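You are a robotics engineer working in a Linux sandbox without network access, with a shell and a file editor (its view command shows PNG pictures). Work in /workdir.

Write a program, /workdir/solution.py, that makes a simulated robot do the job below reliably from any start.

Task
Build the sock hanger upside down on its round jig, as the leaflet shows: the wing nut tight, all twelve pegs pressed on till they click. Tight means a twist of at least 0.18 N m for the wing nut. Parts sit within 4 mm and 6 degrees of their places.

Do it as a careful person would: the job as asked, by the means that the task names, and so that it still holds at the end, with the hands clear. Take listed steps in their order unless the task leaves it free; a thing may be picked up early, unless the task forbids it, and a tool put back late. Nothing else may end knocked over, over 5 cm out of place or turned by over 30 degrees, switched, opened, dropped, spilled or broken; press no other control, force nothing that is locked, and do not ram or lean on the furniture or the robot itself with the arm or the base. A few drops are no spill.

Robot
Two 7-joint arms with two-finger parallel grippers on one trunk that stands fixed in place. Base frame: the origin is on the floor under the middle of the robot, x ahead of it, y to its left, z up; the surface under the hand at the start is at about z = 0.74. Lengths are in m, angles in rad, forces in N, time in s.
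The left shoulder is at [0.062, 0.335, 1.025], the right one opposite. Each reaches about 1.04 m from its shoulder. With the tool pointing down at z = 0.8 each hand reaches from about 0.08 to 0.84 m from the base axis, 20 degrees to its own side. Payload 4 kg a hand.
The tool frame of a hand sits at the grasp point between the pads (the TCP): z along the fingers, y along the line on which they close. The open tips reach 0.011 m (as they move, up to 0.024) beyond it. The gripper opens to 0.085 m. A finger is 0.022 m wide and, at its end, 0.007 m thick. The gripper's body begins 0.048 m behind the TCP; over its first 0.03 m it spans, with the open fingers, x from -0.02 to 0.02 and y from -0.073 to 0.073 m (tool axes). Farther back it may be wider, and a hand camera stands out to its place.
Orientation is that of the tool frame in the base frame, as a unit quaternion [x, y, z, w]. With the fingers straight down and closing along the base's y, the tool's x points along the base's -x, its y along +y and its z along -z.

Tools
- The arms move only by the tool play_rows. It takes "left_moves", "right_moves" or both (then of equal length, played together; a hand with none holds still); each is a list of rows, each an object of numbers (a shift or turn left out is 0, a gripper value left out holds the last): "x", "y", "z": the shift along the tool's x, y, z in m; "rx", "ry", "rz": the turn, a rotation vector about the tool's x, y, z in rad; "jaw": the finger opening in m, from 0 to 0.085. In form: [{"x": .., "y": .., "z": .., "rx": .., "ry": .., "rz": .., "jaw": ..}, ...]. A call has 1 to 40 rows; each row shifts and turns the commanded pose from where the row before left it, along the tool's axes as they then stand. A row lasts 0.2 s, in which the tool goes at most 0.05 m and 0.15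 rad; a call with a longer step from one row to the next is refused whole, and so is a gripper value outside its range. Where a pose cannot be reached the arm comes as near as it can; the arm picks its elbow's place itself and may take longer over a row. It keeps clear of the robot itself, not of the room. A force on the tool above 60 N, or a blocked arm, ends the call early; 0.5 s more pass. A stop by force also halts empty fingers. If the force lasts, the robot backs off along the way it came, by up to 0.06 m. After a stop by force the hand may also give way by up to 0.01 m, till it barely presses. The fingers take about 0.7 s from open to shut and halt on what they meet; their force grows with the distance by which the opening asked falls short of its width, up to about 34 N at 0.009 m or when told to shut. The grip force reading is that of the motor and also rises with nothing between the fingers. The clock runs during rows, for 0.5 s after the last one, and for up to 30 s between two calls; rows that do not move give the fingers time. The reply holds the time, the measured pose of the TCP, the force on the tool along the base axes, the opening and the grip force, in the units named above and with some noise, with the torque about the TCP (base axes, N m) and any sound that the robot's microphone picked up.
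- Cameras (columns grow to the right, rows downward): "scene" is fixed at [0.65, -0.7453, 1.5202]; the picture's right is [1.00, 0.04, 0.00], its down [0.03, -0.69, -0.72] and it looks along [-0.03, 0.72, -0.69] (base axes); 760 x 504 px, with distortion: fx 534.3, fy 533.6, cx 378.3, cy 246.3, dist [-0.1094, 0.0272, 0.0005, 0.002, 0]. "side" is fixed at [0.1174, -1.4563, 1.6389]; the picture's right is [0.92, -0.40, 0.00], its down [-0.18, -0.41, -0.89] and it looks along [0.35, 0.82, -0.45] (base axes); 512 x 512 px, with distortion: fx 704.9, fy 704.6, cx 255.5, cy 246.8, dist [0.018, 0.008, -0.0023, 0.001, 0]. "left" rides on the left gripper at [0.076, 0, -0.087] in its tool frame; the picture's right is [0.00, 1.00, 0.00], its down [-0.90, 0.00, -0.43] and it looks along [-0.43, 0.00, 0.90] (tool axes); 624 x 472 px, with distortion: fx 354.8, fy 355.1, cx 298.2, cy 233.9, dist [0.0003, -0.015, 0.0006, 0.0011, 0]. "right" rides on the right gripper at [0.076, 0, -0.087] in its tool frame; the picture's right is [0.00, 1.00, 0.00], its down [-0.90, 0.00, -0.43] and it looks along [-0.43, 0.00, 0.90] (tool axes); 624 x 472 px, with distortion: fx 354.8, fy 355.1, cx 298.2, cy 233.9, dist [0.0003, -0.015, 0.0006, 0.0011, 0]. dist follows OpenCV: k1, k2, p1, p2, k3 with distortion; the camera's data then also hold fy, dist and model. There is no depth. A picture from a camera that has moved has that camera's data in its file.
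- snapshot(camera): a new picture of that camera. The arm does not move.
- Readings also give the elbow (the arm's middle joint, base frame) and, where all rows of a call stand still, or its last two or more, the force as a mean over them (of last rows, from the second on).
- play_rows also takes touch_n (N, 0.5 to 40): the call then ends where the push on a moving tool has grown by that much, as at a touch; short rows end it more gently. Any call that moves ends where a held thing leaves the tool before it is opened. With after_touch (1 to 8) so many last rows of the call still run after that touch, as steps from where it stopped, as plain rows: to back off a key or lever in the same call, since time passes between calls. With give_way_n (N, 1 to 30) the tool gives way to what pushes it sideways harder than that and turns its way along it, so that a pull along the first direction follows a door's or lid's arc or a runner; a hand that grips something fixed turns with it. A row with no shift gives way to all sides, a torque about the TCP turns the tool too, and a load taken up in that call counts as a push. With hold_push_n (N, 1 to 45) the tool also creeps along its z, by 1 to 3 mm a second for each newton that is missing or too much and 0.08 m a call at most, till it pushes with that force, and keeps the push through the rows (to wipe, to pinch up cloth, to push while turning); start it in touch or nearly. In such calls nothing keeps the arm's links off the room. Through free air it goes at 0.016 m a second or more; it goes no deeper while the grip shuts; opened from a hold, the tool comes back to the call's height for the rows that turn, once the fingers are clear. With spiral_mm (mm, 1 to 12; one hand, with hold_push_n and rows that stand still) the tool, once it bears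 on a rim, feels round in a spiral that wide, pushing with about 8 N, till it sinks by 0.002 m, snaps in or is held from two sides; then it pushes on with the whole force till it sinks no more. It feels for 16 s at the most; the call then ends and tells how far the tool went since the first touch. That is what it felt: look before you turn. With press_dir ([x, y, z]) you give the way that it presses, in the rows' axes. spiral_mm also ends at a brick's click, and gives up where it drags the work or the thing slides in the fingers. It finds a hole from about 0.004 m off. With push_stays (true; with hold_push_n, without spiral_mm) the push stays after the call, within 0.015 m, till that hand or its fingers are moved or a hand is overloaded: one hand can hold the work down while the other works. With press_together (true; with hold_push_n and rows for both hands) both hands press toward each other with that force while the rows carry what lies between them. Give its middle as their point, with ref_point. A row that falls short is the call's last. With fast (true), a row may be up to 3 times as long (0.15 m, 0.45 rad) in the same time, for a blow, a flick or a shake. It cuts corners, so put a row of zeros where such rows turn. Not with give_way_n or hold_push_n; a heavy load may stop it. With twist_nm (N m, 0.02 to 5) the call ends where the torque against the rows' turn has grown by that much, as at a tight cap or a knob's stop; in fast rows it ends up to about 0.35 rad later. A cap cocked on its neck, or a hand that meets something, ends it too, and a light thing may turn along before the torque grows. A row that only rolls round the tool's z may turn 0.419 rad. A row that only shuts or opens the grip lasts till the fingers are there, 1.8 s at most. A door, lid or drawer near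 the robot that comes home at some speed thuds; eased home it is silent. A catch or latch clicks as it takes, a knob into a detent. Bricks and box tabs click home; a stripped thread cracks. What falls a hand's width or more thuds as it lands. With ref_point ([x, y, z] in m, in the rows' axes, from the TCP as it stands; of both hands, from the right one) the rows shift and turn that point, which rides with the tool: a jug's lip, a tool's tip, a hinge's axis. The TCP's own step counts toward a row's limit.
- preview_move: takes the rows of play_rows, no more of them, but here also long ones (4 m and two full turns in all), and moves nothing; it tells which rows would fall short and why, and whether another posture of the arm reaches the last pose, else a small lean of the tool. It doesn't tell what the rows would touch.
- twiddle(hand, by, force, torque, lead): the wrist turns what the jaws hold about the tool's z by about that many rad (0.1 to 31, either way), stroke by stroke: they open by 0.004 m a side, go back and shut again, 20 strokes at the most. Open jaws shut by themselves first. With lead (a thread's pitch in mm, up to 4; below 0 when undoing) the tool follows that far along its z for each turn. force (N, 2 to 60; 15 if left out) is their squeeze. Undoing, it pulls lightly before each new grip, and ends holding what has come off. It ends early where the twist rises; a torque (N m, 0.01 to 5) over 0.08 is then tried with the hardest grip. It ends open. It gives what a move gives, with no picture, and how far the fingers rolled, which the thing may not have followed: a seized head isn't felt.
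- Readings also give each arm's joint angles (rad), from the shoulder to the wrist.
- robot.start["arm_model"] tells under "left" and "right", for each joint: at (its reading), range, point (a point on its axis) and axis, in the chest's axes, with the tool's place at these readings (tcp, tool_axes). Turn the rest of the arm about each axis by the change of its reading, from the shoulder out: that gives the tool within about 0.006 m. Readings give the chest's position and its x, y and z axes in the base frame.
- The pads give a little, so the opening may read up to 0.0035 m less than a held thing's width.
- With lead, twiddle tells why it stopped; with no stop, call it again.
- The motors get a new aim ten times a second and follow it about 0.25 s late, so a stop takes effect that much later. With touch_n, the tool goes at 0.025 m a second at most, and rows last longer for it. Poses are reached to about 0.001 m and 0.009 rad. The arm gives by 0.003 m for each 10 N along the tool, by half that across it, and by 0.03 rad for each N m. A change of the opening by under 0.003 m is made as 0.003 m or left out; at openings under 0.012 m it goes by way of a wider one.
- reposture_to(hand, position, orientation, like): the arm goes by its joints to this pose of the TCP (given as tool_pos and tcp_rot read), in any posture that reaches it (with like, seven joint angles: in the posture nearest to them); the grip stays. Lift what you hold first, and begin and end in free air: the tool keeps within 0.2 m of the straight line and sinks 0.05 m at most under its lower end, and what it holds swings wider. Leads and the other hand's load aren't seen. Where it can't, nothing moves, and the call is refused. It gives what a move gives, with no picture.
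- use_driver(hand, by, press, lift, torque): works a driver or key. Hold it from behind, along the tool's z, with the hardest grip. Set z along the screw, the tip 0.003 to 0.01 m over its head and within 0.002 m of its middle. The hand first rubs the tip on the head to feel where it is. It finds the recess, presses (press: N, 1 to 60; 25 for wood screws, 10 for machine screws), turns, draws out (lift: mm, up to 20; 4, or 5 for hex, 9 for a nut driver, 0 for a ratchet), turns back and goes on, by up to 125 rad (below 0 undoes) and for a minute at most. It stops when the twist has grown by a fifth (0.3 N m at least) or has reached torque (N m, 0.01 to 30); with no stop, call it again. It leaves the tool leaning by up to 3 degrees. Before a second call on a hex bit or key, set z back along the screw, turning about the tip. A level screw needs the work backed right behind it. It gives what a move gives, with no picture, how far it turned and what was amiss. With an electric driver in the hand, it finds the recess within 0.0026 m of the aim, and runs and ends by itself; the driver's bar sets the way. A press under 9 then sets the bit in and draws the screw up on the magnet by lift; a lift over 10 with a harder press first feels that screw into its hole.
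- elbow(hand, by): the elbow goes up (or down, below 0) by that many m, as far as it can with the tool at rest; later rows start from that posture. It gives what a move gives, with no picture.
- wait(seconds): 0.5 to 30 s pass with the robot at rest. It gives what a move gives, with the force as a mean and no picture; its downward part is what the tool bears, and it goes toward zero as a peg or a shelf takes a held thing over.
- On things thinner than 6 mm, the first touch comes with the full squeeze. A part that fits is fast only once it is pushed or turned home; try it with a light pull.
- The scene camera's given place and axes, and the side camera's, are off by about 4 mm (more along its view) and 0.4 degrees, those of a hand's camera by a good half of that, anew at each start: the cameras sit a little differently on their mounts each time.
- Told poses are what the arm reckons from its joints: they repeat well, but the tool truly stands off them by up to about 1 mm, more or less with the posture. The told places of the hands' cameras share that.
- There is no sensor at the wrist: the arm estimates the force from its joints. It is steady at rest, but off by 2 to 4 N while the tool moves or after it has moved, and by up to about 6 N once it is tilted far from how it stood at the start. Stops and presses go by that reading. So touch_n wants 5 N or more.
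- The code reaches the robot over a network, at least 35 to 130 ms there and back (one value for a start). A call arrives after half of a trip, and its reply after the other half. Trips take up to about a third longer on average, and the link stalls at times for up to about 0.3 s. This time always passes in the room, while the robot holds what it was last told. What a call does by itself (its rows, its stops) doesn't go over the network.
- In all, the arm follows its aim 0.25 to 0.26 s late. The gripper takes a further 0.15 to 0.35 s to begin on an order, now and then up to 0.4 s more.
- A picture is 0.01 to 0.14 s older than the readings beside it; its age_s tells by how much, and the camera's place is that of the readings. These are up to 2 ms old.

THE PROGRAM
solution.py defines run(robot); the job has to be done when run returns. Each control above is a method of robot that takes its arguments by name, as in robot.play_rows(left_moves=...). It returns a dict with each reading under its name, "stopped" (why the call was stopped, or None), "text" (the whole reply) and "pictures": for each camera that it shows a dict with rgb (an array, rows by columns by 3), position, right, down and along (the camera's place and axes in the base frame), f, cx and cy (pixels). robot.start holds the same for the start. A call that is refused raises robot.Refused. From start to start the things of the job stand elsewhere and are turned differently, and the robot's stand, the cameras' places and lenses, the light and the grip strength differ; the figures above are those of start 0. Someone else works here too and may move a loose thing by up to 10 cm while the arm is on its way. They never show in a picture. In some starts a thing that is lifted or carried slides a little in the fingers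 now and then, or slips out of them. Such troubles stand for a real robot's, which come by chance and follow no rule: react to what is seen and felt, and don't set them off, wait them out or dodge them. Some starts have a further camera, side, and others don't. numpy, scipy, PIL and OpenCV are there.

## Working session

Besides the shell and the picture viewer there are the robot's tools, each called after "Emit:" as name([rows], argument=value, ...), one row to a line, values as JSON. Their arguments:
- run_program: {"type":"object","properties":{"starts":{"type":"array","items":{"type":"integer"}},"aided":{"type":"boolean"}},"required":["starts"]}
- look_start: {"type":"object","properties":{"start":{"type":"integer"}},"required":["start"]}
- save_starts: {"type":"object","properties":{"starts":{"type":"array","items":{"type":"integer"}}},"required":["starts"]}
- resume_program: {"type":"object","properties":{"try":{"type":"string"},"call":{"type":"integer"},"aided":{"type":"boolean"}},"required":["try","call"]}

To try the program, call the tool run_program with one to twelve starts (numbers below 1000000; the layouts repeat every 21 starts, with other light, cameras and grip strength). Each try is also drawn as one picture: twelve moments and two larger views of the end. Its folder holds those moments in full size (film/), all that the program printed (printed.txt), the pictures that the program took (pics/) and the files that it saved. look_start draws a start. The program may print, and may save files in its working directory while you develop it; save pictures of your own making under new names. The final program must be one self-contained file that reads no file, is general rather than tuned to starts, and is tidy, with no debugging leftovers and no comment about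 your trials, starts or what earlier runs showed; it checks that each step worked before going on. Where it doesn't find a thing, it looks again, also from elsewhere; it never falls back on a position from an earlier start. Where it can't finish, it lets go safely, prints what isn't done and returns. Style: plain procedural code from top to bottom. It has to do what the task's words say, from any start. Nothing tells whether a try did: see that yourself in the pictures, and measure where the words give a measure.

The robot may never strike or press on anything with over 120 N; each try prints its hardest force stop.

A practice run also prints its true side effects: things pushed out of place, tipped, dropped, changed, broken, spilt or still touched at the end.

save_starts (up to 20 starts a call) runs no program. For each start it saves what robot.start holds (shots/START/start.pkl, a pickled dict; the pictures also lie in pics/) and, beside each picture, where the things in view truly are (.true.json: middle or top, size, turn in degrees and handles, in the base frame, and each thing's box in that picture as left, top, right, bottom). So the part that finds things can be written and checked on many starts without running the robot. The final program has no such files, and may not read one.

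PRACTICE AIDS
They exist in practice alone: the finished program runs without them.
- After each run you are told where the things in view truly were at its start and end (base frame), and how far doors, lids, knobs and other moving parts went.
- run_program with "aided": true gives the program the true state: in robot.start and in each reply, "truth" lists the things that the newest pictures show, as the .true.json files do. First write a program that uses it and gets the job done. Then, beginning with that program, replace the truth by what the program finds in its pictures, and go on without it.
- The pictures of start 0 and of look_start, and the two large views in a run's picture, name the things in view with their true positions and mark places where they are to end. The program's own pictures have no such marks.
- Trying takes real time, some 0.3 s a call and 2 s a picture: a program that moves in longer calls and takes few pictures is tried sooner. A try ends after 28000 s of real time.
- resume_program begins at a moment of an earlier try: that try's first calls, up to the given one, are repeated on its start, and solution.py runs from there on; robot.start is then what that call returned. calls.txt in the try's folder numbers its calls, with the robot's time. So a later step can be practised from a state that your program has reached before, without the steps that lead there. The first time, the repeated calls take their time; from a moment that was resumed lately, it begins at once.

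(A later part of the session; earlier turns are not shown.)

Emit:
run_program(starts=[0])

```text
start 0: the program ran to its end; ended at 60 s after 35 calls; force stops 0; side effects: none; picture: runs/005_start0/film.png
truly, at the start (base frame, m): hanger arm middle [0.512, 0.276, 0.75], turned 88.0 degrees; hanger arm middle [0.567, 0.162, 0.75], turned 110.0 degrees; hanger arm middle [0.628, 0.293, 0.75], turned 83.0 degrees; hanger arm middle [0.686, 0.256, 0.75], turned 86.0 degrees; hanger arm middle [0.845, 0.206, 0.75], turned 98.0 degrees; hanger arm middle [0.788, 0.226, 0.75], turned 87.0 degrees; hub cover middle [0.765, -0.194, 0.744], turned -100.0 degrees; hanger peg middle [0.555, -0.218, 0.784], turned -90.0 degrees; hanger peg middle [0.555, -0.266, 0.784], turned -90.0 degrees; hanger peg middle [0.555, -0.314, 0.784], turned -90.0 degrees; hanger peg middle [0.555, -0.362, 0.784], turned -90.0 degrees; hanger peg middle [0.61, -0.218, 0.784], turned -90.0 degrees; hanger peg middle [0.61, -0.266, 0.784], turned -90.0 degrees; hanger peg middle [0.61, -0.314, 0.784], turned -90.0 degrees; hanger peg middle [0.61, -0.362, 0.784], turned -90.0 degrees; hanger peg middle [0.665, -0.218, 0.784], turned -90.0 degrees
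truly, at the end (base frame, m): hanger arm middle [0.512, 0.276, 0.75], turned 88.0 degrees; hanger arm middle [0.567, 0.162, 0.75], turned 110.0 degrees; hanger arm middle [0.628, 0.293, 0.75], turned 83.0 degrees; hanger arm middle [0.686, 0.256, 0.75], turned 86.0 degrees; hanger arm middle [0.744, 0.307, 0.75], turned 98.0 degrees; hanger arm middle [0.788, 0.226, 0.75], turned 87.0 degrees; hub cover middle [0.756, -0.268, 0.744], turned -101.0 degrees; hanger peg middle [0.555, -0.218, 0.784], turned -90.0 degrees; hanger peg middle [0.555, -0.266, 0.784], turned -90.0 degrees; hanger peg middle [0.555, -0.314, 0.784], turned -90.0 degrees; hanger peg middle [0.555, -0.362, 0.784], turned -90.0 degrees; hanger peg middle [0.61, -0.218, 0.784], turned -90.0 degrees; hanger peg middle [0.61, -0.266, 0.784], turned -90.0 degrees; hanger peg middle [0.61, -0.314, 0.784], turned -90.0 degrees; hanger peg middle [0.61, -0.362, 0.784], turned -90.0 degrees; hanger peg middle [0.665, -0.218, 0.784], turned -90.0 degrees
 [-30.3  -0.1  -0. ] F [1.0, -1.0, 0.5] M [0.18, 0.16, 0.0] open 0.0851 0.1 j7 2.806 None t 27.0 []
[836.5 206.8 927.3] l [836.9 206.6 928.4] [ 7.9 19.8 -0.1] F [0.5, 0.6, 1.2] M [-0.28, 0.26, -0.07] open 0.0252 0.0 j7 2.754 None t 30.8 []
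[836.5 206.8 807.3] l [835.8 207.2 806.8] [ 8.1 20.  -0.1] F [0.4, 2.2, 1.5] M [-0.48, 0.25, -0.27] open 0.0252 0.0 j7 2.69 None t 32.4 []
[836.5 206.8 787.3] l [836.7 207.4 787.7] [ 8.1 20.  -0.1] F [1.7, 1.8, 0.1] M [-0.46, 0.44, -0.24] open 0.0252 0.0 j7 2.683 None t 33.5 []
[836.5 206.8 777.3] l [836.4 207.3 777.2] [ 8.1 20.  -0.1] F [1.6, 1.8, 1.5] M [-0.48, 0.47, -0.22] open 0.0252 0.0 j7 2.677 None t 34.9 []
jaw l [836.4 207.2 777.6] [ 8.1 20.  -0.1] F [1.1, 0.9, 1.9] M [-0.35, 0.39, -0.19] open 0.0056 31.2 j7 2.677 None t 36.3 []
[836.5 206.8 807.3] l [836.3 207.5 807.6] [ 8.1 20.  -0.1] F [1.0, 0.7, 0.0] M [-0.18, 0.27, -0.15] open 0.0056 30.8 j7 2.707 None t 37.6 []
[736.5 306.8 807.3] l [735.9 307.  807.6] [ 8. 20. -0.] F [2.0, 1.0, -0.2] M [-0.21, 0.32, -0.25] open 0.0056 31.6 j7 2.744 None t 39.5 []
[736.5 306.8 778.3] l [735.3 307.  778.5] [ 8. 20. -0.] F [0.0, -0.3, 1.0] M [-0.05, 0.27, 0.02] open 0.0056 31.2 j7 2.726 None t 40.9 []
jaw l [735.6 307.1 778.7] [ 8. 20. -0.] F [0.3, 1.8, 0.4] M [-0.33, 0.14, -0.23] open 0.0248 0.1 j7 2.726 None t 42.1 []
[736.5 306.8 927.3] l [735.  306.8 927.7] [ 8.1 19.8 -0.1] F [0.2, 2.4, -0.8] M [-0.48, 0.2, -0.35] open 0.0248 0.0 j7 2.8 None t 43.5 []
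[ 400.  400. 1100.] l [ 399.3  399.4 1100.8] [90.2  0.2 -0.3] F [0.9, 0.8, 0.5] M [-0.31, 0.24, -0.18] open 0.0248 0.0 j7 1.791 None t 46.8 []
[ 761.4 -199.8  924.5] r [ 761.2 -200.5  923. ] [-120.1  -14.8   -0.2] F [-0.6, -1.1, -1.2] M [0.1, -0.11, 0.16] open 0.0 17.8 j7 0.99 None t 50.3 []
[ 761.4 -199.8  804.5] r [ 760.9 -200.9  803.7] [-120.  -15.    0.] F [-0.4, -1.3, 0.6] M [0.22, 0.0, 0.25] open 0.0 19.0 j7 1.049 None t 51.9 []
[ 761.4 -199.8  780.5] r [ 762.3 -200.5  782.3] [-119.9  -15.1    0.3] F [0.2, -0.1, 1.1] M [0.06, 0.06, 0.18] open 0.0 18.8 j7 1.073 None t 52.8 []
[ 761.4 -199.8  770.5] r [ 762.  -200.9  774.8] [-120.   -15.1    0.1] F [-1.9, -1.7, 5.1] M [0.25, -0.09, 0.11] open 0.0 24.0 j7 1.077 None t 54.6 []
[ 752.  -280.9  774.8] r [ 751.7 -278.7  774.9] [-119.9  -15.2    0.2] F [1.0, 2.2, 5.6] M [-0.02, 0.33, 0.2] open 0.0 24.4 j7 1.201 None t 58.0 []
[ 752.  -280.9  824.8] r [ 750.5 -280.8  821.1] [-120.   -14.9   -0.1] F [-1.4, -0.8, -0.1] M [0.13, -0.22, 0.02] open 0.0 18.1 j7 1.173 None t 59.5 []
```

```bash
cd /workdir; ls; echo; cat eng.py; echo ------; cat lib1.py
```

```text
dev.py
eng.py
fit_hub.py
fit_parts.py
fit_tip.py
kin.py
lib0.py
lib1.py
pics
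runs
shots
solution.py
start0
tmp
tools_view.py

import cv2
import numpy as np
from scipy.spatial.transform import Rotation as Rot

MM = 0.001

# ---------------------------------------------------------------- frames

def frame(pos=(0, 0, 0), rotvec=(0, 0, 0)):
    T = np.eye(4)
    T[:3, :3] = cv2.Rodrigues(np.array(rotvec, float))[0]
    T[:3, 3] = pos
    return T


def inv(T):
    out = np.eye(4)
    out[:3, :3] = T[:3, :3].T
    out[:3, 3] = -T[:3, :3].T @ T[:3, 3]
    return out


def apply(T, points):
    return np.asarray(points, float) @ T[:3, :3].T + T[:3, 3]


def unit(v):
    return v / np.maximum(np.linalg.norm(v, axis=-1, keepdims=True), 1e-12)


# ---------------------------------------------------------------- cameras

def project(view, points):
    q = apply(inv(view["cam"]), points)
    depth = np.maximum(q[..., 2], 1e-3)
    x, y = np.clip(q[..., 0] / depth, -1.6, 1.6), np.clip(q[..., 1] / depth, -1.6, 1.6)
    k1, k2, p1, p2, k3 = view["dist"]
    r2 = x * x + y * y
    gain = 1 + r2 * (k1 + r2 * (k2 + r2 * k3))
    K = view["K"]
    return np.stack([K[0, 0] * (x * gain + 2 * p1 * x * y + p2 * (r2 + 2 * x * x)) + K[0, 2],
                     K[1, 1] * (y * gain + p1 * (r2 + 2 * y * y) + 2 * p2 * x * y) + K[1, 2]], -1)


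def sample(image, pixels):
    if not pixels.size:
        return np.zeros(pixels.shape[:-1] + image.shape[2:], np.float32)
    flat = pixels.reshape(-1, pixels.shape[-2], 2).astype(np.float32)
    values = cv2.remap(image, flat[..., 0], flat[..., 1], cv2.INTER_LINEAR, borderMode=cv2.BORDER_REPLICATE)
    return values.reshape(pixels.shape[:-1] + image.shape[2:])


# ---------------------------------------------------------------- shapes

def prism(outline, z0, z1, top=None):
    top = outline if top is None else top
    return np.array([[(x, y, z0) for x, y in outline], [(x, y, z1) for x, y in top]], float)


def circle(radius, x=0.0, y=0.0, n=16):
    a = 2 * np.pi * np.arange(n) / n
    return np.stack([x + radius * np.cos(a), y + radius * np.sin(a)], 1)


def box(x0, x1, y0, y1, z0, z1):
    return prism([(x0, y0), (x1, y0), (x1, y1), (x0, y1)], z0, z1)


def shape(solids, lines=()):
    """A body made of convex solids (two rings of corners each) and marks (polylines) on it, all in mm."""
    corners, edges, sides, planes, starts = [], [], [], [], []
    for solid in solids:
        n, v, f = solid.shape[1], len(corners), len(planes)
        low, high = solid * MM
        middle = solid.mean((0, 1)) * MM
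        normals = np.r_[np.cross(np.roll(low, -1, 0) - high, np.roll(high, -1, 0) - low),
                        [np.cross(ring, np.roll(ring, -1, 0)).sum(0) for ring in (low, high)]]
        anchors = np.r_[low, low[:1], high[:1]]
        normals = unit(normals * np.sign(((anchors - middle) * normals).sum(1))[:, None])
        starts.append(f)
        planes += list(np.c_[normals, -(normals * anchors).sum(1)])
        corners += list(low) + list(high)
        for i in range(n):
            j = (i + 1) % n
            edges += [(v + i, v + j), (v + n + i, v + n + j), (v + j, v + n + j)]
            sides += [(f + i, f + n), (f + i, f + n + 1), (f + i, f + j)]
    marks = []
    for line in lines:
        marks += [(len(corners) + i, len(corners) + i + 1) for i in range(len(line) - 1)]
        corners += list(np.array(line, float) * MM)
    return {"corners": np.array(corners), "edges": np.array(edges, int).reshape(-1, 2),
            "sides": np.array(sides, int).reshape(-1, 2), "planes": np.array(planes).reshape(-1, 4),
            "starts": np.array(starts, int), "marks": np.array(marks, int).reshape(-1, 2)}


def first_hit(body, eye, points):
    """Where the rays from eye to the points first meet the body, as a share of their length."""
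    if not len(body["planes"]):
        return np.full(len(points), np.inf)
    normals = body["planes"][:, :3]
    height = normals @ eye + body["planes"][:, 3]
    rate = (points - eye) @ normals.T
    share = -height / np.where(np.abs(rate) < 1e-12, 1e-12, rate)
    enter = np.maximum.reduceat(np.where(rate < 0, share, 0), body["starts"], axis=1)
    leave = np.minimum.reduceat(np.where(rate >= 0, share, np.inf), body["starts"], axis=1)
    return np.where(enter < leave, enter, np.inf).min(1)


def visible_edges(view, body, pose, others=(), spacing=3.0, outline=True):
    """Points on the body's outline and marks that the camera sees, with the direction across each edge."""
    eye = apply(inv(pose), view["cam"][:3, 3])
    corners = body["corners"]
    facing = body["planes"][:, :3] @ eye + body["planes"][:, 3] > 0
    rim = (facing[body["sides"][:, 0]] != facing[body["sides"][:, 1]]) & outline
    pairs = np.r_[body["edges"][rim], body["marks"]]
    outward = np.r_[body["planes"][body["sides"][rim], :3].sum(1), np.zeros((len(body["marks"]), 3))]
    pixels = project(view, apply(pose, corners))
    ends = np.cumsum(np.minimum(np.linalg.norm(pixels[pairs[:, 0]] - pixels[pairs[:, 1]], axis=1), 600))
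    at = np.arange(spacing / 2, ends[-1], spacing)
    which = np.searchsorted(ends, at)
    share = 1 - (ends[which] - at) / np.diff(np.r_[0, ends])[which]
    a, b = corners[pairs[which, 0]], corners[pairs[which, 1]]
    points = a + (b - a) * share[:, None]
    reach = np.linalg.norm(points - eye, axis=1)
    across = unit(np.cross(b - a, points - eye))
    on_rim = which < rim.sum()
    across *= np.where((across * outward[which]).sum(1) < 0, -1, 1)[:, None]
    pixel = across * (reach / view["K"][0, 0])[:, None]
    keep = np.where(on_rim, np.isinf(np.minimum(first_hit(body, eye, points + 0.7 * pixel),
                                                first_hit(body, eye, points + 2.5 * pixel))),
                    first_hit(body, eye, points) > 1 - MM / reach)
    for other, other_pose, behind_too in others:
        T = inv(other_pose) @ pose
        for side in (-3, 3):
            hit = first_hit(other, apply(T, eye), apply(T, points + side * pixel))
            keep &= np.isinf(hit) if behind_too else hit > 1 - MM / reach
    where = project(view, apply(pose, points))
    normal = unit(project(view, apply(pose, points + pixel)) - where)
    tangent = unit(project(view, apply(pose, points + 1e-4 * unit(b - a))) - where)
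    normal = unit(normal - tangent * (normal * tangent).sum(1, keepdims=True))
    height, width = view["rgb"].shape[:2]
    keep &= (where > 4).all(1) & (where < [width - 5, height - 5]).all(1)
    return {"points": points[keep], "where": where[keep], "normal": normal[keep], "rim": on_rim[keep],
            "pairs": pairs[which][keep], "share": share[keep]}


def match_edges(view, edges, width, colour=None):
    """For each edge point, the offset in pixels to the edge in the picture and that edge's strength."""
    steps = np.arange(-width - 1, width + 1.01, 0.5)
    normal = edges["normal"]
    line = edges["where"][:, None] + steps[None, :, None] * normal[:, None]
    along = np.stack([-normal[:, 1], normal[:, 0]], 1)[:, None]
    profile = sum(sample(view["rgb"], line + k * along) for k in (-1, 0, 1)) / 3
    level = np.sqrt(profile.mean((1, 2)) / 120 + 0.05)[:, None]
    slope = np.linalg.norm(profile[:, 2:] - profile[:, :-2], axis=2) / level
    if colour is not None:
        tint = sample(colour, line)
        drop = np.pad(tint[:, :-2] - tint[:, 2:], ((0, 0), (2, 2)), "edge")
        drop = sum(drop[:, k:k + slope.shape[1]] for k in range(5)) / 2
        slope = np.where(edges["rim"][:, None], slope * np.clip(drop / 0.25, 0, 1), slope)
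    middle = slope[:, 1:-1]
    peak = (middle >= slope[:, :-2]) & (middle >= slope[:, 2:])
    merit = peak * middle / (middle + 25) * np.exp(-0.5 * (steps[2:-2] / width) ** 2)
    best = merit.argmax(1)
    rows = np.arange(len(best))
    left, top, right = slope[rows, best], slope[rows, best + 1], slope[rows, best + 2]
    offset = steps[2:-2][best] + 0.25 * np.clip((left - right) / np.minimum(left - 2 * top + right, -1e-6), -1, 1)
    return offset, np.where(merit[rows, best] > 0, np.clip((top - 4) / 12, 0, 1), 0)
------
import pickle
a_=np.radians(25.5)
MOUNT=np.array([[0,-np.cos(a_),-np.sin(a_),0.0755],[1,0,0,0],[0,-np.sin(a_),np.cos(a_),-0.0872],[0,0,0,1]])
S={}; A={'left':np.zeros(3),'right':np.zeros(3)}; CMD={}
KNOWN={'time','chest position','chest axes'}|{h+'_'+k for h in('left','right') for k in('tool_pos','tcp_rot','force','moment','opening','finger_force','joint angles','elbow','mean force')}
def note(r):
    for h in('left','right'):
        if h+'_tool_pos' in r:
            S[h]=frame(r[h+'_tool_pos'],Rot.from_quat(r[h+'_tcp_rot']).as_rotvec()); S['last']=r
            CMD.setdefault(h,S[h])
    return r
def tp(p,a):
    T=np.eye(4); a=np.radians(list(a)+[0]*(3-len(a))); T[:3,:3]=Rot.from_euler('ZYX',[a[0],-a[1],a[2]]).as_matrix()@np.diag([-1.,1,-1]); T[:3,3]=p; return T
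def ang(T,near):
    e=np.degrees(Rot.from_matrix(T[:3,:3]@np.diag([-1.,1,-1])).as_euler('ZYX'))*[1,-1,1]; e[0]+=360*round((near-e[0])/360); return e
def row(T0,T1,jaw=None):
    D=inv(T0)@T1; r=dict(zip(('x','y','z','rx','ry','rz'),map(float,np.r_[D[:3,3],Rot.from_matrix(D[:3,:3]).as_rotvec()])))
    if jaw is not None:r['jaw']=float(jaw)
    return r
def show(h,r,tag=''):
    print(tag,h[0],np.round(S[h][:3,3]*1000,1),np.round(ang(S[h],A[h][0]),1),'F',r[h+'_force'],'M',r[h+'_moment'],'open',r[h+'_opening'],r[h+'_finger_force'],'j7',r[h+'_joint angles'][6],r['stopped'],'t',r['time'],[l for l in r['text'].split('\n') if l.split(':')[0] not in KNOWN and 'joints allow' not in l])
def go(robot,h,p,a=None,jaw=None,step=0.04,still=0,tag='',**kw):
    p0=CMD[h][:3,3]; p=np.array(p,float); a0=ang(CMD[h],A[h][0])
    a=A[h] if a is None else np.array(list(a)+[0]*(3-len(a)),float)
    n=int(max(1,np.ceil(np.linalg.norm(p-p0)/step),np.ceil(np.linalg.norm(np.radians(a-a0))/0.12)))
    P=[tp(p0+(p-p0)*i/n,a0+(a-a0)*i/n) for i in range(n+1)]
    rows=[row(P[i],P[i+1],jaw) for i in range(n)]+[{'x':0.0}]*still
    for i in range(0,len(rows),40):
        r=note(robot.play_rows(**{h+'_moves':rows[i:i+40]},**kw))
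    A[h]=a; CMD[h]=P[-1]
    if r['stopped'] or 'hold_push_n' in kw or np.linalg.norm(S[h][:3,3]-p)>0.003: CMD[h]=S[h]; A[h]=ang(S[h],a[0]) if 'twist_nm' in kw else a
    show(h,r,tag+str(np.round(p*1000,1)))
    return r
def jaw(robot,h,w):
    r=note(robot.play_rows(**{h+'_moves':[{'jaw':w}]})); show(h,r,'jaw'); return r
N=[0]
def snap(robot,c,tag=''):
    r=robot.snapshot(camera=c)
    d=dict(r['pictures'][c]); d['read']={k:v for k,v in S['last'].items() if k!='pictures'}; d['cam']=c
    pickle.dump(d,open(f'shot_{N[0]:02d}_{tag}.pkl','wb')); N[0]+=1
    return d
def tip(w): return (10.8+np.sqrt(57.15**2-(w*500-5.5)**2)-np.sqrt(57.15**2-37**2))*MM
def hz(deg): return np.array([np.cos(np.radians(deg)),np.sin(np.radians(deg)),0])
Z=np.array([0,0,1.]); HUB=np.array([0.6853,-0.0004,0.8225])
def tcp_for(point,a,w,lift=0.002):
    """TCP so that the middle of the tips is over point and the lowest corner is lift above it"""
    R=tp([0,0,0],a)[:3,:3]; t=abs(np.radians(a[1]))
    return np.array(point)+Z*(lift+0.0085*np.sin(t))-R[:,2]*tip(w)
```

```bash
cd /workdir; cat dev.py; echo ------; cat tools_view.py; echo ------; cat fit_hub.py; echo -----; cat fit_parts.py; echo ----; cat kin.py
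```

```text
from eng import *
from tools_view import shots, sheet, load
from scipy.optimize import least_squares
def camframe(c):
    T=np.eye(4); R=np.array([c['right'],c['down'],c['along']]).T
    u,_,vt=np.linalg.svd(R); T[:3,:3]=u@vt; T[:3,3]=c['position']; return T
def toolframe(r,h):
    T=np.eye(4); T[:3,:3]=Rot.from_quat(r[h+'_tcp_rot']).as_matrix(); T[:3,3]=r[h+'_tool_pos']; return T
def mkview(c):
    return dict(cam=camframe(c),told=camframe(c),K=np.array([[c['f'],0,c['cx']],[0,c['fy'],c['cy']],[0,0,1]]),dist=np.array(c['dist'],float),rgb=cv2.GaussianBlur(c['rgb'].astype(np.float32),(0,0),0.6),raw=c['rgb'])
def draw(view,pts_list,s=3,pad=15,box=None):
    P=np.concatenate(pts_list)
    x0,y0=np.maximum(P.min(0)-pad,0).astype(int); x1,y1=np.minimum(P.max(0)+pad,view['raw'].shape[1::-1]).astype(int)
    if box: x0,y0,x1,y1=box
    im=cv2.resize(view['raw'][y0:y1,x0:x1],None,fx=s,fy=s,interpolation=cv2.INTER_CUBIC)
    for pts,col in zip(pts_list,[(0,255,0),(255,0,255),(0,255,255),(255,255,0)]*20):
        for p in pts:
            q=(p-[x0,y0]+0.5)*s-0.5
            cv2.circle(im,tuple(np.round(q*16).astype(int)),14,col,-1,cv2.LINE_AA,4)
    return im
a=np.radians(25.5)
MOUNT=np.array([[0,-np.cos(a),-np.sin(a),0.0755],[1,0,0,0],[0,-np.sin(a),np.cos(a),-0.0872],[0,0,0,1]])
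def turn(pts,deg):
    a=np.radians(deg); return np.array(pts,float)@np.array([[np.cos(a),np.sin(a)],[-np.sin(a),np.cos(a)]])
def ring(o,z): return [(x,y,z) for x,y in list(o)+[o[0]]]
def pts_on(body,e):
    c=body['corners']; a,b=c[e['pairs'][:,0]],c[e['pairs'][:,1]]; return a+(b-a)*e['share'][:,None]
def ba(p0,sig,items,widths,verbose=True):
    """p0: dict name->array; sig: prior sigma; items(p)-> list of (view,cam,body,pose,others,colour,outline)"""
    names=list(p0); sizes=[np.size(p0[n]) for n in names]; idx=np.cumsum([0]+sizes)
    x0=np.concatenate([np.ravel(p0[n]).astype(float) for n in names]); s=np.concatenate([np.broadcast_to(sig[n],np.shape(p0[n])).ravel() for n in names])
    unp=lambda x:{n:(x[idx[i]:idx[i+1]].reshape(np.shape(p0[n])) if np.ndim(p0[n]) else x[idx[i]]) for i,n in enumerate(names)}
    x=x0.copy()
    for w in widths:
        obs=[]
        for v,cam,body,pose,others,col,outl in items(unp(x)):
            v['cam']=cam; e=visible_edges(v,body,pose,others,outline=outl); off,wt=match_edges(v,e,w,col)
            obs.append((e,e['where']+off[:,None]*e['normal'],wt))
        def res(x):
            out=[]
            for (v,cam,body,pose,*_),(e,t,wt) in zip(items(unp(x)),obs):
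                v['cam']=cam; out.append(((project(v,apply(pose,pts_on(body,e)))-t)*e['normal']).sum(1))
            return np.concatenate(out)
        W=np.concatenate([o[2] for o in obs]); r=res(x)
        J=np.stack([(res(x+np.eye(len(x))[i]*s[i]*0.01)-r)/0.01 for i in range(len(x))],1)
        d=np.zeros(len(x))
        for it in range(8):
            rr=r+J@d; ww=W/(1+(rr/max(0.3,w/6))**2)/0.7**2
            H=J.T@(J*ww[:,None])+np.eye(len(x))
            d=-np.linalg.solve(H,J.T@(ww*r)+(x-x0)/s)
        x=x+d*s
        if verbose: print('w',w,'n',len(r),'med',np.round(np.median(np.abs(rr[W>0.3])),3),'inl',np.round(np.mean((np.abs(rr)<0.8)&(W>0.3)),3))
    return unp(x),unp(np.sqrt(np.diag(np.linalg.inv(H)))*s),obs
def d6(v): return frame(np.array(v[:3])*MM,np.radians(v[3:]))
CAL={'left':[-1.25,-1.27,-1.3,-0.05,-0.17,-0.07],'right':[-2.45,2.03,0.2,-0.11,-0.25,0.06]}
def calview(c,h):
    v=mkview(c); v['tool']=v['told']@inv(MOUNT); v['cam']=v['tool']@d6(CAL[h])@MOUNT; v['cam0']=v['cam'].copy(); return v
def rect(v,o,du,dv,nu,nv,res=0.1,grid=5,gamma=1):
    U,W=np.meshgrid(np.arange(nu[0],nu[1],res),np.arange(nv[0],nv[1],res))
    P=np.array(o)+(U[...,None]*np.array(du)+W[...,None]*np.array(dv))*MM
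    uv=project(v,P).astype(np.float32)
    im=cv2.remap(v['raw'],uv[...,0],uv[...,1],cv2.INTER_CUBIC)
    im=(255*(im/255.)**gamma).astype(np.uint8)
    if grid:
        for a in np.arange(np.ceil(nu[0]/grid)*grid,nu[1],grid):
            for b in np.arange(np.ceil(nv[0]/grid)*grid,nv[1],grid):
                cv2.drawMarker(im,(int((a-nu[0])/res),int((b-nv[0])/res)),(255,255,255) if a and b else (0,255,0),cv2.MARKER_CROSS,7,1)
    return im
------
import pickle, numpy as np, cv2
def load(s): return pickle.load(open(f'/workdir/shots/{s}/start.pkl','rb'))
def sheet(ims, cols, name, scale=1):
    h=max(i.shape[0] for i in ims); w=max(i.shape[1] for i in ims)
    rows=(len(ims)+cols-1)//cols
    S=np.zeros((rows*h,cols*w,3),np.uint8)
    for k,i in enumerate(ims):
        S[(k//cols)*h:(k//cols)*h+i.shape[0],(k%cols)*w:(k%cols)*w+i.shape[1]]=i
    if scale!=1: S=cv2.resize(S,None,fx=scale,fy=scale,interpolation=cv2.INTER_AREA if scale<1 else cv2.INTER_CUBIC)
    cv2.imwrite(name,S[...,::-1])
import glob
def shots(run): return [pickle.load(open(f,'rb')) for f in sorted(glob.glob(f'/workdir/runs/{run}/shot*.pkl'))]
def proj(c,P):
    P=np.asarray(P,float); R=np.array([c['right'],c['down'],c['along']]); Q=(P-c['position'])@R.T
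    x=Q[...,0]/Q[...,2]; y=Q[...,1]/Q[...,2]; k1,k2,p1,p2,k3=c['dist']; r2=x*x+y*y
    g=1+k1*r2+k2*r2*r2+k3*r2**3
    return np.stack([c['f']*(x*g+2*p1*x*y+p2*(r2+2*x*x))+c['cx'],c['fy']*(y*g+p1*(r2+2*y*y)+2*p2*x*y)+c['cy']],-1)
def ray(c,uv):
    K=np.array([[c['f'],0,c['cx']],[0,c['fy'],c['cy']],[0,0,1]])
    n=cv2.undistortPoints(np.asarray(uv,float).reshape(-1,1,2),K,np.asarray(c['dist'],float)).reshape(-1,2)
    d=np.c_[n,np.ones(len(n))]@np.array([c['right'],c['down'],c['along']])
    return d/np.linalg.norm(d,axis=1,keepdims=True)
def tri(cs,uvs):
    A=np.zeros((3,3));b=np.zeros(3)
    for c,uv in zip(cs,uvs):
        d=ray(c,uv)[0];M=np.eye(3)-np.outer(d,d);A+=M;b+=M@c['position']
    return np.linalg.solve(A,b)
def onz(c,uv,z):
    d=ray(c,uv); return c['position']+d*((z-c['position'][2])/d[:,2])[:,None]
def ortho(c,cen,half,z,res=0.0002):
    g=np.arange(-half,half,res)
    X,Y=np.meshgrid(g,g,indexing='ij')
    uv=proj(c,np.stack([cen[0]-X,cen[1]-Y,np.full_like(X,z)],-1)).astype(np.float32)
    return cv2.remap(c['rgb'],uv[...,0],uv[...,1],cv2.INTER_CUBIC)
def crop(c,x0,y0,x1,y1,s):
    return cv2.resize(c['rgb'][y0:y1,x0:x1],None,fx=s,fy=s,interpolation=cv2.INTER_CUBIC)
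------
from dev import *
import pickle
np.set_printoptions(precision=2,suppress=True,linewidth=150)
C=shots('003_start0'); V=[mkview(c) for c in C]
def hub(p):
    o=[(p['b_in'],-p['b_inw']),(p['b_out'],-p['b_outw']),(p['b_tip'],0),(p['b_out'],p['b_outw']),(p['b_in'],p['b_inw'])]
    sol=[prism(turn(o,30+60*k),0,p['b_h']) for k in range(6)]
    pins=[turn([(p['pin_r'],0)],60*k)[0] for k in range(6)]
    sol+=[prism(circle(3,*c,n=8),0,p['pin_h']-1) for c in pins]
    sol+=[prism(circle(p['bolt_r']),0,p['bolt_h']-1)]
    lines=[ring(turn(o,30+60*k),p['b_h']) for k in range(6)]+[ring(circle(p['hole'],n=48),0),ring(circle(p['rim'],n=48),0)]
    lines+=[ring(circle(p['pin_t'],*c,n=12),p['pin_h']) for c in pins]+[ring(circle(p['bolt_t'],n=12),p['bolt_h'])]
    return shape(sol,lines)
def boltb(p): return shape([prism(circle(p['bolt_r'],n=24),1,p['bolt_h']-2)])
def pads(p,w=42.5):
    L=[];t=p['tip'];b=t-p['plen'];x=p['px']
    for s in(-1,1):
        i,m,o=s*(w+p['pi']),s*(w+p['pm']),s*(w+p['po'])
        L+=[[(x,o,t-3),(x,o,b+1)],[(x,m,t-3),(x,m,b+1)],[(x,o-s*0.7,b),(x,m+s*0.7,b)],[(-x,i,t-4),(-x,i,b+1)],[(x-3,i,t),(-x+3,i,t)],[(-x,i+s*0.4,b),(-x,i+s*2.5,b)],[(x-p['tx'],o-s*1,t-p['tz']),(x-p['tx'],i+s*1,t-p['tz'])]]
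    return shape([],L)
def fingers(w):
    t=11+13*np.sqrt(max(0,1-(w/42.5)**2))
    return shape([box(-12,12,s*w,s*(w+8),t-38,t+1) for s in(-1,1)]+[box(-14,14,s*(w+3),s*(w+18),-60,t-10) for s in(-1,1)]+[box(-20,20,s*(w+5),s*73,-80,t-38) for s in(-1,1)])
p0=dict(b_in=28.5,b_inw=6.8,b_out=37.5,b_outw=12.5,b_tip=39.6,b_h=7.5,pin_r=21,pin_h=11,pin_t=2.2,bolt_r=4,bolt_h=35,bolt_t=3.2,hole=43,rim=150,
  tip=11,plen=37.5,px=11,pi=0,pm=1.5,po=6.6,tx=0.5,tz=2.8,H=np.array([685,0,822,0,0,0.]),ML=np.zeros(6),MR=np.array([0,2.5,0,0,0,0.]),E=np.zeros((len(V),6)))
sig={k:1.5 for k in p0}; sig.update(tx=0.05,H=np.array([5,5,5,0.2,0.2,3]),ML=np.array([2,2,2,.4,.4,.4]),MR=np.array([2,2,2,.4,.4,.4]),E=np.array([.4,.4,.4,.08,.08,.08]),rim=10,bolt_h=3,px=0.1,pi=0.2)
import functools
cache={}
def items(p):
    key=tuple(v for v in p.values() if np.ndim(v)==0)
    if key not in cache: cache.clear(); cache[key]=hub(p),boltb(p),pads(p)
    hb,bb,pd=cache[key]; out=[]
    H=frame(p['H'][:3]*MM,np.radians(p['H'][3:]))@frame(rotvec=[0,0,np.pi/6])
    for k,(c,v) in enumerate(zip(C,V)):
        tool=v['told']@inv(MOUNT)@d6(p['E'][k]); cam=tool@d6(p['ML' if c['cam']=='left' else 'MR'])@MOUNT
        if 'fing' not in v: v['fing']=fingers(c['read'][c['cam']+'_opening']*500)
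        o=[(v['fing'],tool,False)]
        out.append((v,cam,hb,H,o,None,False)); out.append((v,cam,bb,H,o,None,True))
        if c['read'][c['cam']+'_opening']>0.084 and k%12 in(5,6,8): out.append((v,cam,pd,tool,[],None,False))
    return out
if __name__=='__main__':
    p,sd,obs=ba(p0,sig,items,[14,12,10,8,6,4,3,2,2,2])
    for k in p: print(k,np.round(p[k],2),'+-',np.round(sd[k],2) if k!='E' else '')
    pickle.dump(p,open('tmp/hubp.pkl','wb'))
    it=items(p); ims=[]
    for k in (6,10):
        L=[]
        for v,cam,b,pose,o,col,ol in it:
            if v is V[k]: v['cam']=cam; L.append(visible_edges(v,b,pose,o,outline=ol)['where'])
        ims.append(draw(V[k],L,3,box=(60,130,400,450)))
    sheet(ims,2,'tmp/a.png',0.9)
-----
from dev import *
from fit_hub import fingers
import sys
np.set_printoptions(precision=2,suppress=True,linewidth=150)
C=shots('002_start0'); V=[calview(c,'right' if i<12 else 'left') for i,c in enumerate(C)]
F=fingers(42.5)
def pose(x,y,z,yaw): return frame(np.array([x,y,z])*MM,[0,0,np.radians(yaw)])
def upright(profile,y0,y1): return prism(profile,y0,y1)[...,[0,2,1]]
def run(p0,sig,mk,vs,poses,col=None,widths=[6,5,4,3,2,2,2],occl=False):
    p0['E']=np.zeros((len(vs),6)); s={k:1.0 for k in p0}; s['E']=np.array([.3,.3,.3,.05,.05,.05]); s.update(sig)
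    cache={}
    def items(p):
        key=tuple(v for v in p.values() if np.ndim(v)==0)
        if key not in cache: cache.clear(); cache[key]=mk(p)
        b=cache[key]; out=[]; P=poses(p)
        for k,(i,which) in enumerate(vs):
            v=V[i]; cam=v['tool']@d6(p['E'][k])@inv(v['tool'])@v['cam0']
            if col and 'col' not in v: v['col']=col(v['rgb'])
            for j in which: out.append((v,cam,b,P[j],[(F,v['tool'],False)]+([(b,Q,True) for m,Q in enumerate(P) if m!=j] if occl else []),v['col'] if col else None,True))
        return out
    p,sd,obs=ba(p0,s,items,widths,verbose=False)
    for k in p: print(k,np.round(p[k],2),'+-' ,np.round(sd[k],2) if np.ndim(p[k])==0 else '',end='; ')
    print(); ims=[]
    for i,_ in vs:
        L=[]
        for v,cam,b,po,o,c,ol in items(p):
            if v is V[i]: v['cam']=cam; L.append(visible_edges(v,b,po,o,spacing=2.5)['where'])
        im=draw(V[i],L,4); f=min(1,640/max(im.shape)); ims.append(cv2.resize(im,None,fx=f,fy=f,interpolation=cv2.INTER_AREA))
    return ims
def arm(p):
    sol=[prism(circle(p['eye']),0,p['eh']),box(p['x0'],p['x1'],-p['w'],p['w'],0,p['h'])]+[prism(circle(p['sr'],x,n=12),p['h'],p['sh']-1) for x in(p['s0'],p['s1'])]+[prism(circle(p['sr'],x,n=12),p['sh']-1,p['sh'],circle(p['sr']-0.8,x,n=12)) for x in(p['s0'],p['s1'])]
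    return shape(sol,[ring(circle(p['hr']),p['eh']-1)])
def peg(p):
    sol=[prism(circle(p['cr']),0,p['ch']),box(-2,2,-p['st'],p['st'],p['ch'],38)]
    for s in(-1,1):
        for prof in([(p['tx']-2.4,p['tz']-0.3),(p['tx'],p['tz']),(p['wx'],p['wz']),(2,p['wz'])],[(0,p['wz']),(p['wx'],p['wz']),(p['hx'],p['hz']),(0,p['hz'])],[(0,p['hz']),(p['hx'],p['hz']),(p['px'],p['pz']-0.6),(p['px']-1.3,p['pz']),(0,p['pz']-3)]):
            sol.append(upright([(s*a,b) for a,b in prof],-p['t'],p['t']))
    return shape(sol)
def cover(p): return shape([prism(circle(p['r'],n=48),p['z0'],p['h'])],[ring(circle(p['hr']),p['h']-1)])
def nut(p):
    sol=[prism(circle(p['r0'],n=24),0,p['h'],circle(p['r'],n=24))]
    for s in(-1,1): sol.append(upright([(s*a,b) for a,b in[(7,p['a']),(p['bx'],p['bz']),(p['cx'],p['cz']),(p['dx'],p['dz']),(p['ex'],p['dz']),(7,p['f'])]],-p['t'],p['t']))
    return shape(sol,[ring(circle(p['hr']),p['h']-0.7)])
red=lambda I:np.clip(((I[...,0]-I[...,1]*1.0)/(I[...,0]+I[...,1]+20)-0.2)/0.25,0,1)
blue=lambda I:np.clip(((I[...,2]-I[...,0])/(I[...,0]+I[...,2]+20)-0.05)/0.3,0,1)
yel=lambda I:np.clip(((I[...,1]-I[...,2])/(I[...,1]+I[...,2]+20)-0.1)/0.3,0,1)
if __name__=='__main__':
  if 'a' in sys.argv[1]:
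    def ap(x,y,yaw): return [x-61*np.cos(np.radians(yaw)),y-61*np.sin(np.radians(yaw)),yaw]
    ims=run(dict(eye=7,eh=12,x0=5.3,x1=129,w=6.5,h=11.5,sr=2.6,sh=21,s0=63,s1=116,hr=3.5,z=740.,P=np.array([ap(512,276,88),ap(629,293,83),ap(686,256,86),ap(567,162,110)])),dict(P=2,z=0.2),arm,[(12,[1,2,3]),(13,[1,2]),(14,[1,2,3]),(15,[0])],lambda p:[pose(x,y,p['z'],a) for x,y,a in p['P']])
    sheet(ims,2,'tmp/a.png')
  if 'p' in sys.argv[1]:
    ims=run(dict(cr=6.6,ch=11,st=5.5,tx=11,tz=13.5,wx=6.6,wz=38,hx=7,hz=56.5,px=3,pz=68,t=6,z=750.5,P=np.array([[555+55*i,-218-48*j,90] for i in range(3) for j in range(4)],float)),dict(P=1,z=0.5),peg,[(9,range(12)),(10,range(12)),(11,[1,2])],lambda p:[pose(x,y,p['z'],a) for x,y,a in p['P']],red,occl=True)
    sheet(ims,3,'tmp/b.png')
  if 'c' in sys.argv[1]:
    ims=run(dict(r=27,h=9,z0=0,hr=4.5,P=np.array([765.,-194])),dict(P=2,z0=2),cover,[(7,[0]),(8,[0]),(10,[0])],lambda p:[pose(*p['P'],740,0)],blue)
    for v in V: v.pop('col',0)
    from tools_view import tri
    def ray(v,uv):
        n=cv2.undistortPoints(np.array([[uv]],float),v['K'],v['dist'])[0,0]; return v['cam0'][:3,:3]@np.r_[n,1]
    d=ray(V[8],(215+233/5,295+220/5)); c=V[8]['cam0'][:3,3]; q=c+d*(0.752-c[2])/d[2]; print(q)
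    ims+=run(dict(r0=9,r=9,h=12,a=3,bx=16,bz=8,cx=21,cz=17,dx=20,dz=23,ex=15,f=12,t=2.5,hr=4.2,P=np.r_[q[:2]*1000,-28]),dict(P=np.array([2,2,6]),a=2,bx=2,bz=2,cz=2,cx=2,dx=2,dz=2,ex=2,f=2),nut,[(7,[0]),(8,[0]),(2,[0])],lambda p:[pose(*p['P'][:2],740,p['P'][2])],yel,widths=[6,6,5,4,4,3,3,2,2,2])
    sheet([cv2.resize(i,None,fx=400/max(i.shape),fy=400/max(i.shape)) for i in ims],3,'tmp/c.png')
----
import numpy as np
from scipy.spatial.transform import Rotation as Rot
from tools_view import load
D=load(0); M=D['arm_model']
def fk(h,q):
    m=M[h]; R=np.eye(3); t=np.zeros(3); pts=[];ax=[]
    for i in range(7):
        a=np.array(m['axis'][i]);a/=np.linalg.norm(a);p=np.array(m['point'][i])
        pts.append(R@p+t);ax.append(R@a)
        Ri=Rot.from_rotvec(a*(q[i]-m['at'][i])).as_matrix()
        t=t+R@(p-Ri@p);R=R@Ri
    c=np.array(D['chest position'])
    return R@np.array(m['tcp'])+t+c,R@np.array(m['tool_axes']).T,np.array(pts)+c,np.array(ax)
def down(yaw=0.0,pitch=0.0,roll=0.0):
    return Rot.from_euler('z',yaw).as_matrix()@Rot.from_euler('y',-pitch).as_matrix()@np.diag([-1.,1,-1])
if __name__=='__main__':
    for h in M:
        p,R,pts,ax=fk(h,M[h]['at']); print(np.linalg.norm(pts[3]-pts[1]),np.linalg.norm(pts[5]-pts[3]),np.linalg.norm(p-pts[5]))
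    hub=np.array([0.685,0,0])
    def reach(h,p,R):
        sh=np.array([0.06,0.33 if h=='left' else -0.33,1.025]); return np.linalg.norm(p-0.3095*R[:,2]-sh)
    print('arms left; tilt -20..35')
    for h in ('left','right'):
      for r,z in((0.06,0.818),(0.09,0.875),(0.14,0.875),(0.14,0.90)):
        print(h,r,z)
        for th in (30,90,150,210,270,330):
            a=np.radians(th);p=hub+[r*np.cos(a),r*np.sin(a),z]
            print('  ',th,[round(reach(h,p,down(a,np.radians(t))),3) for t in(-20,-10,0,10,15,20,25,30,35)])
```

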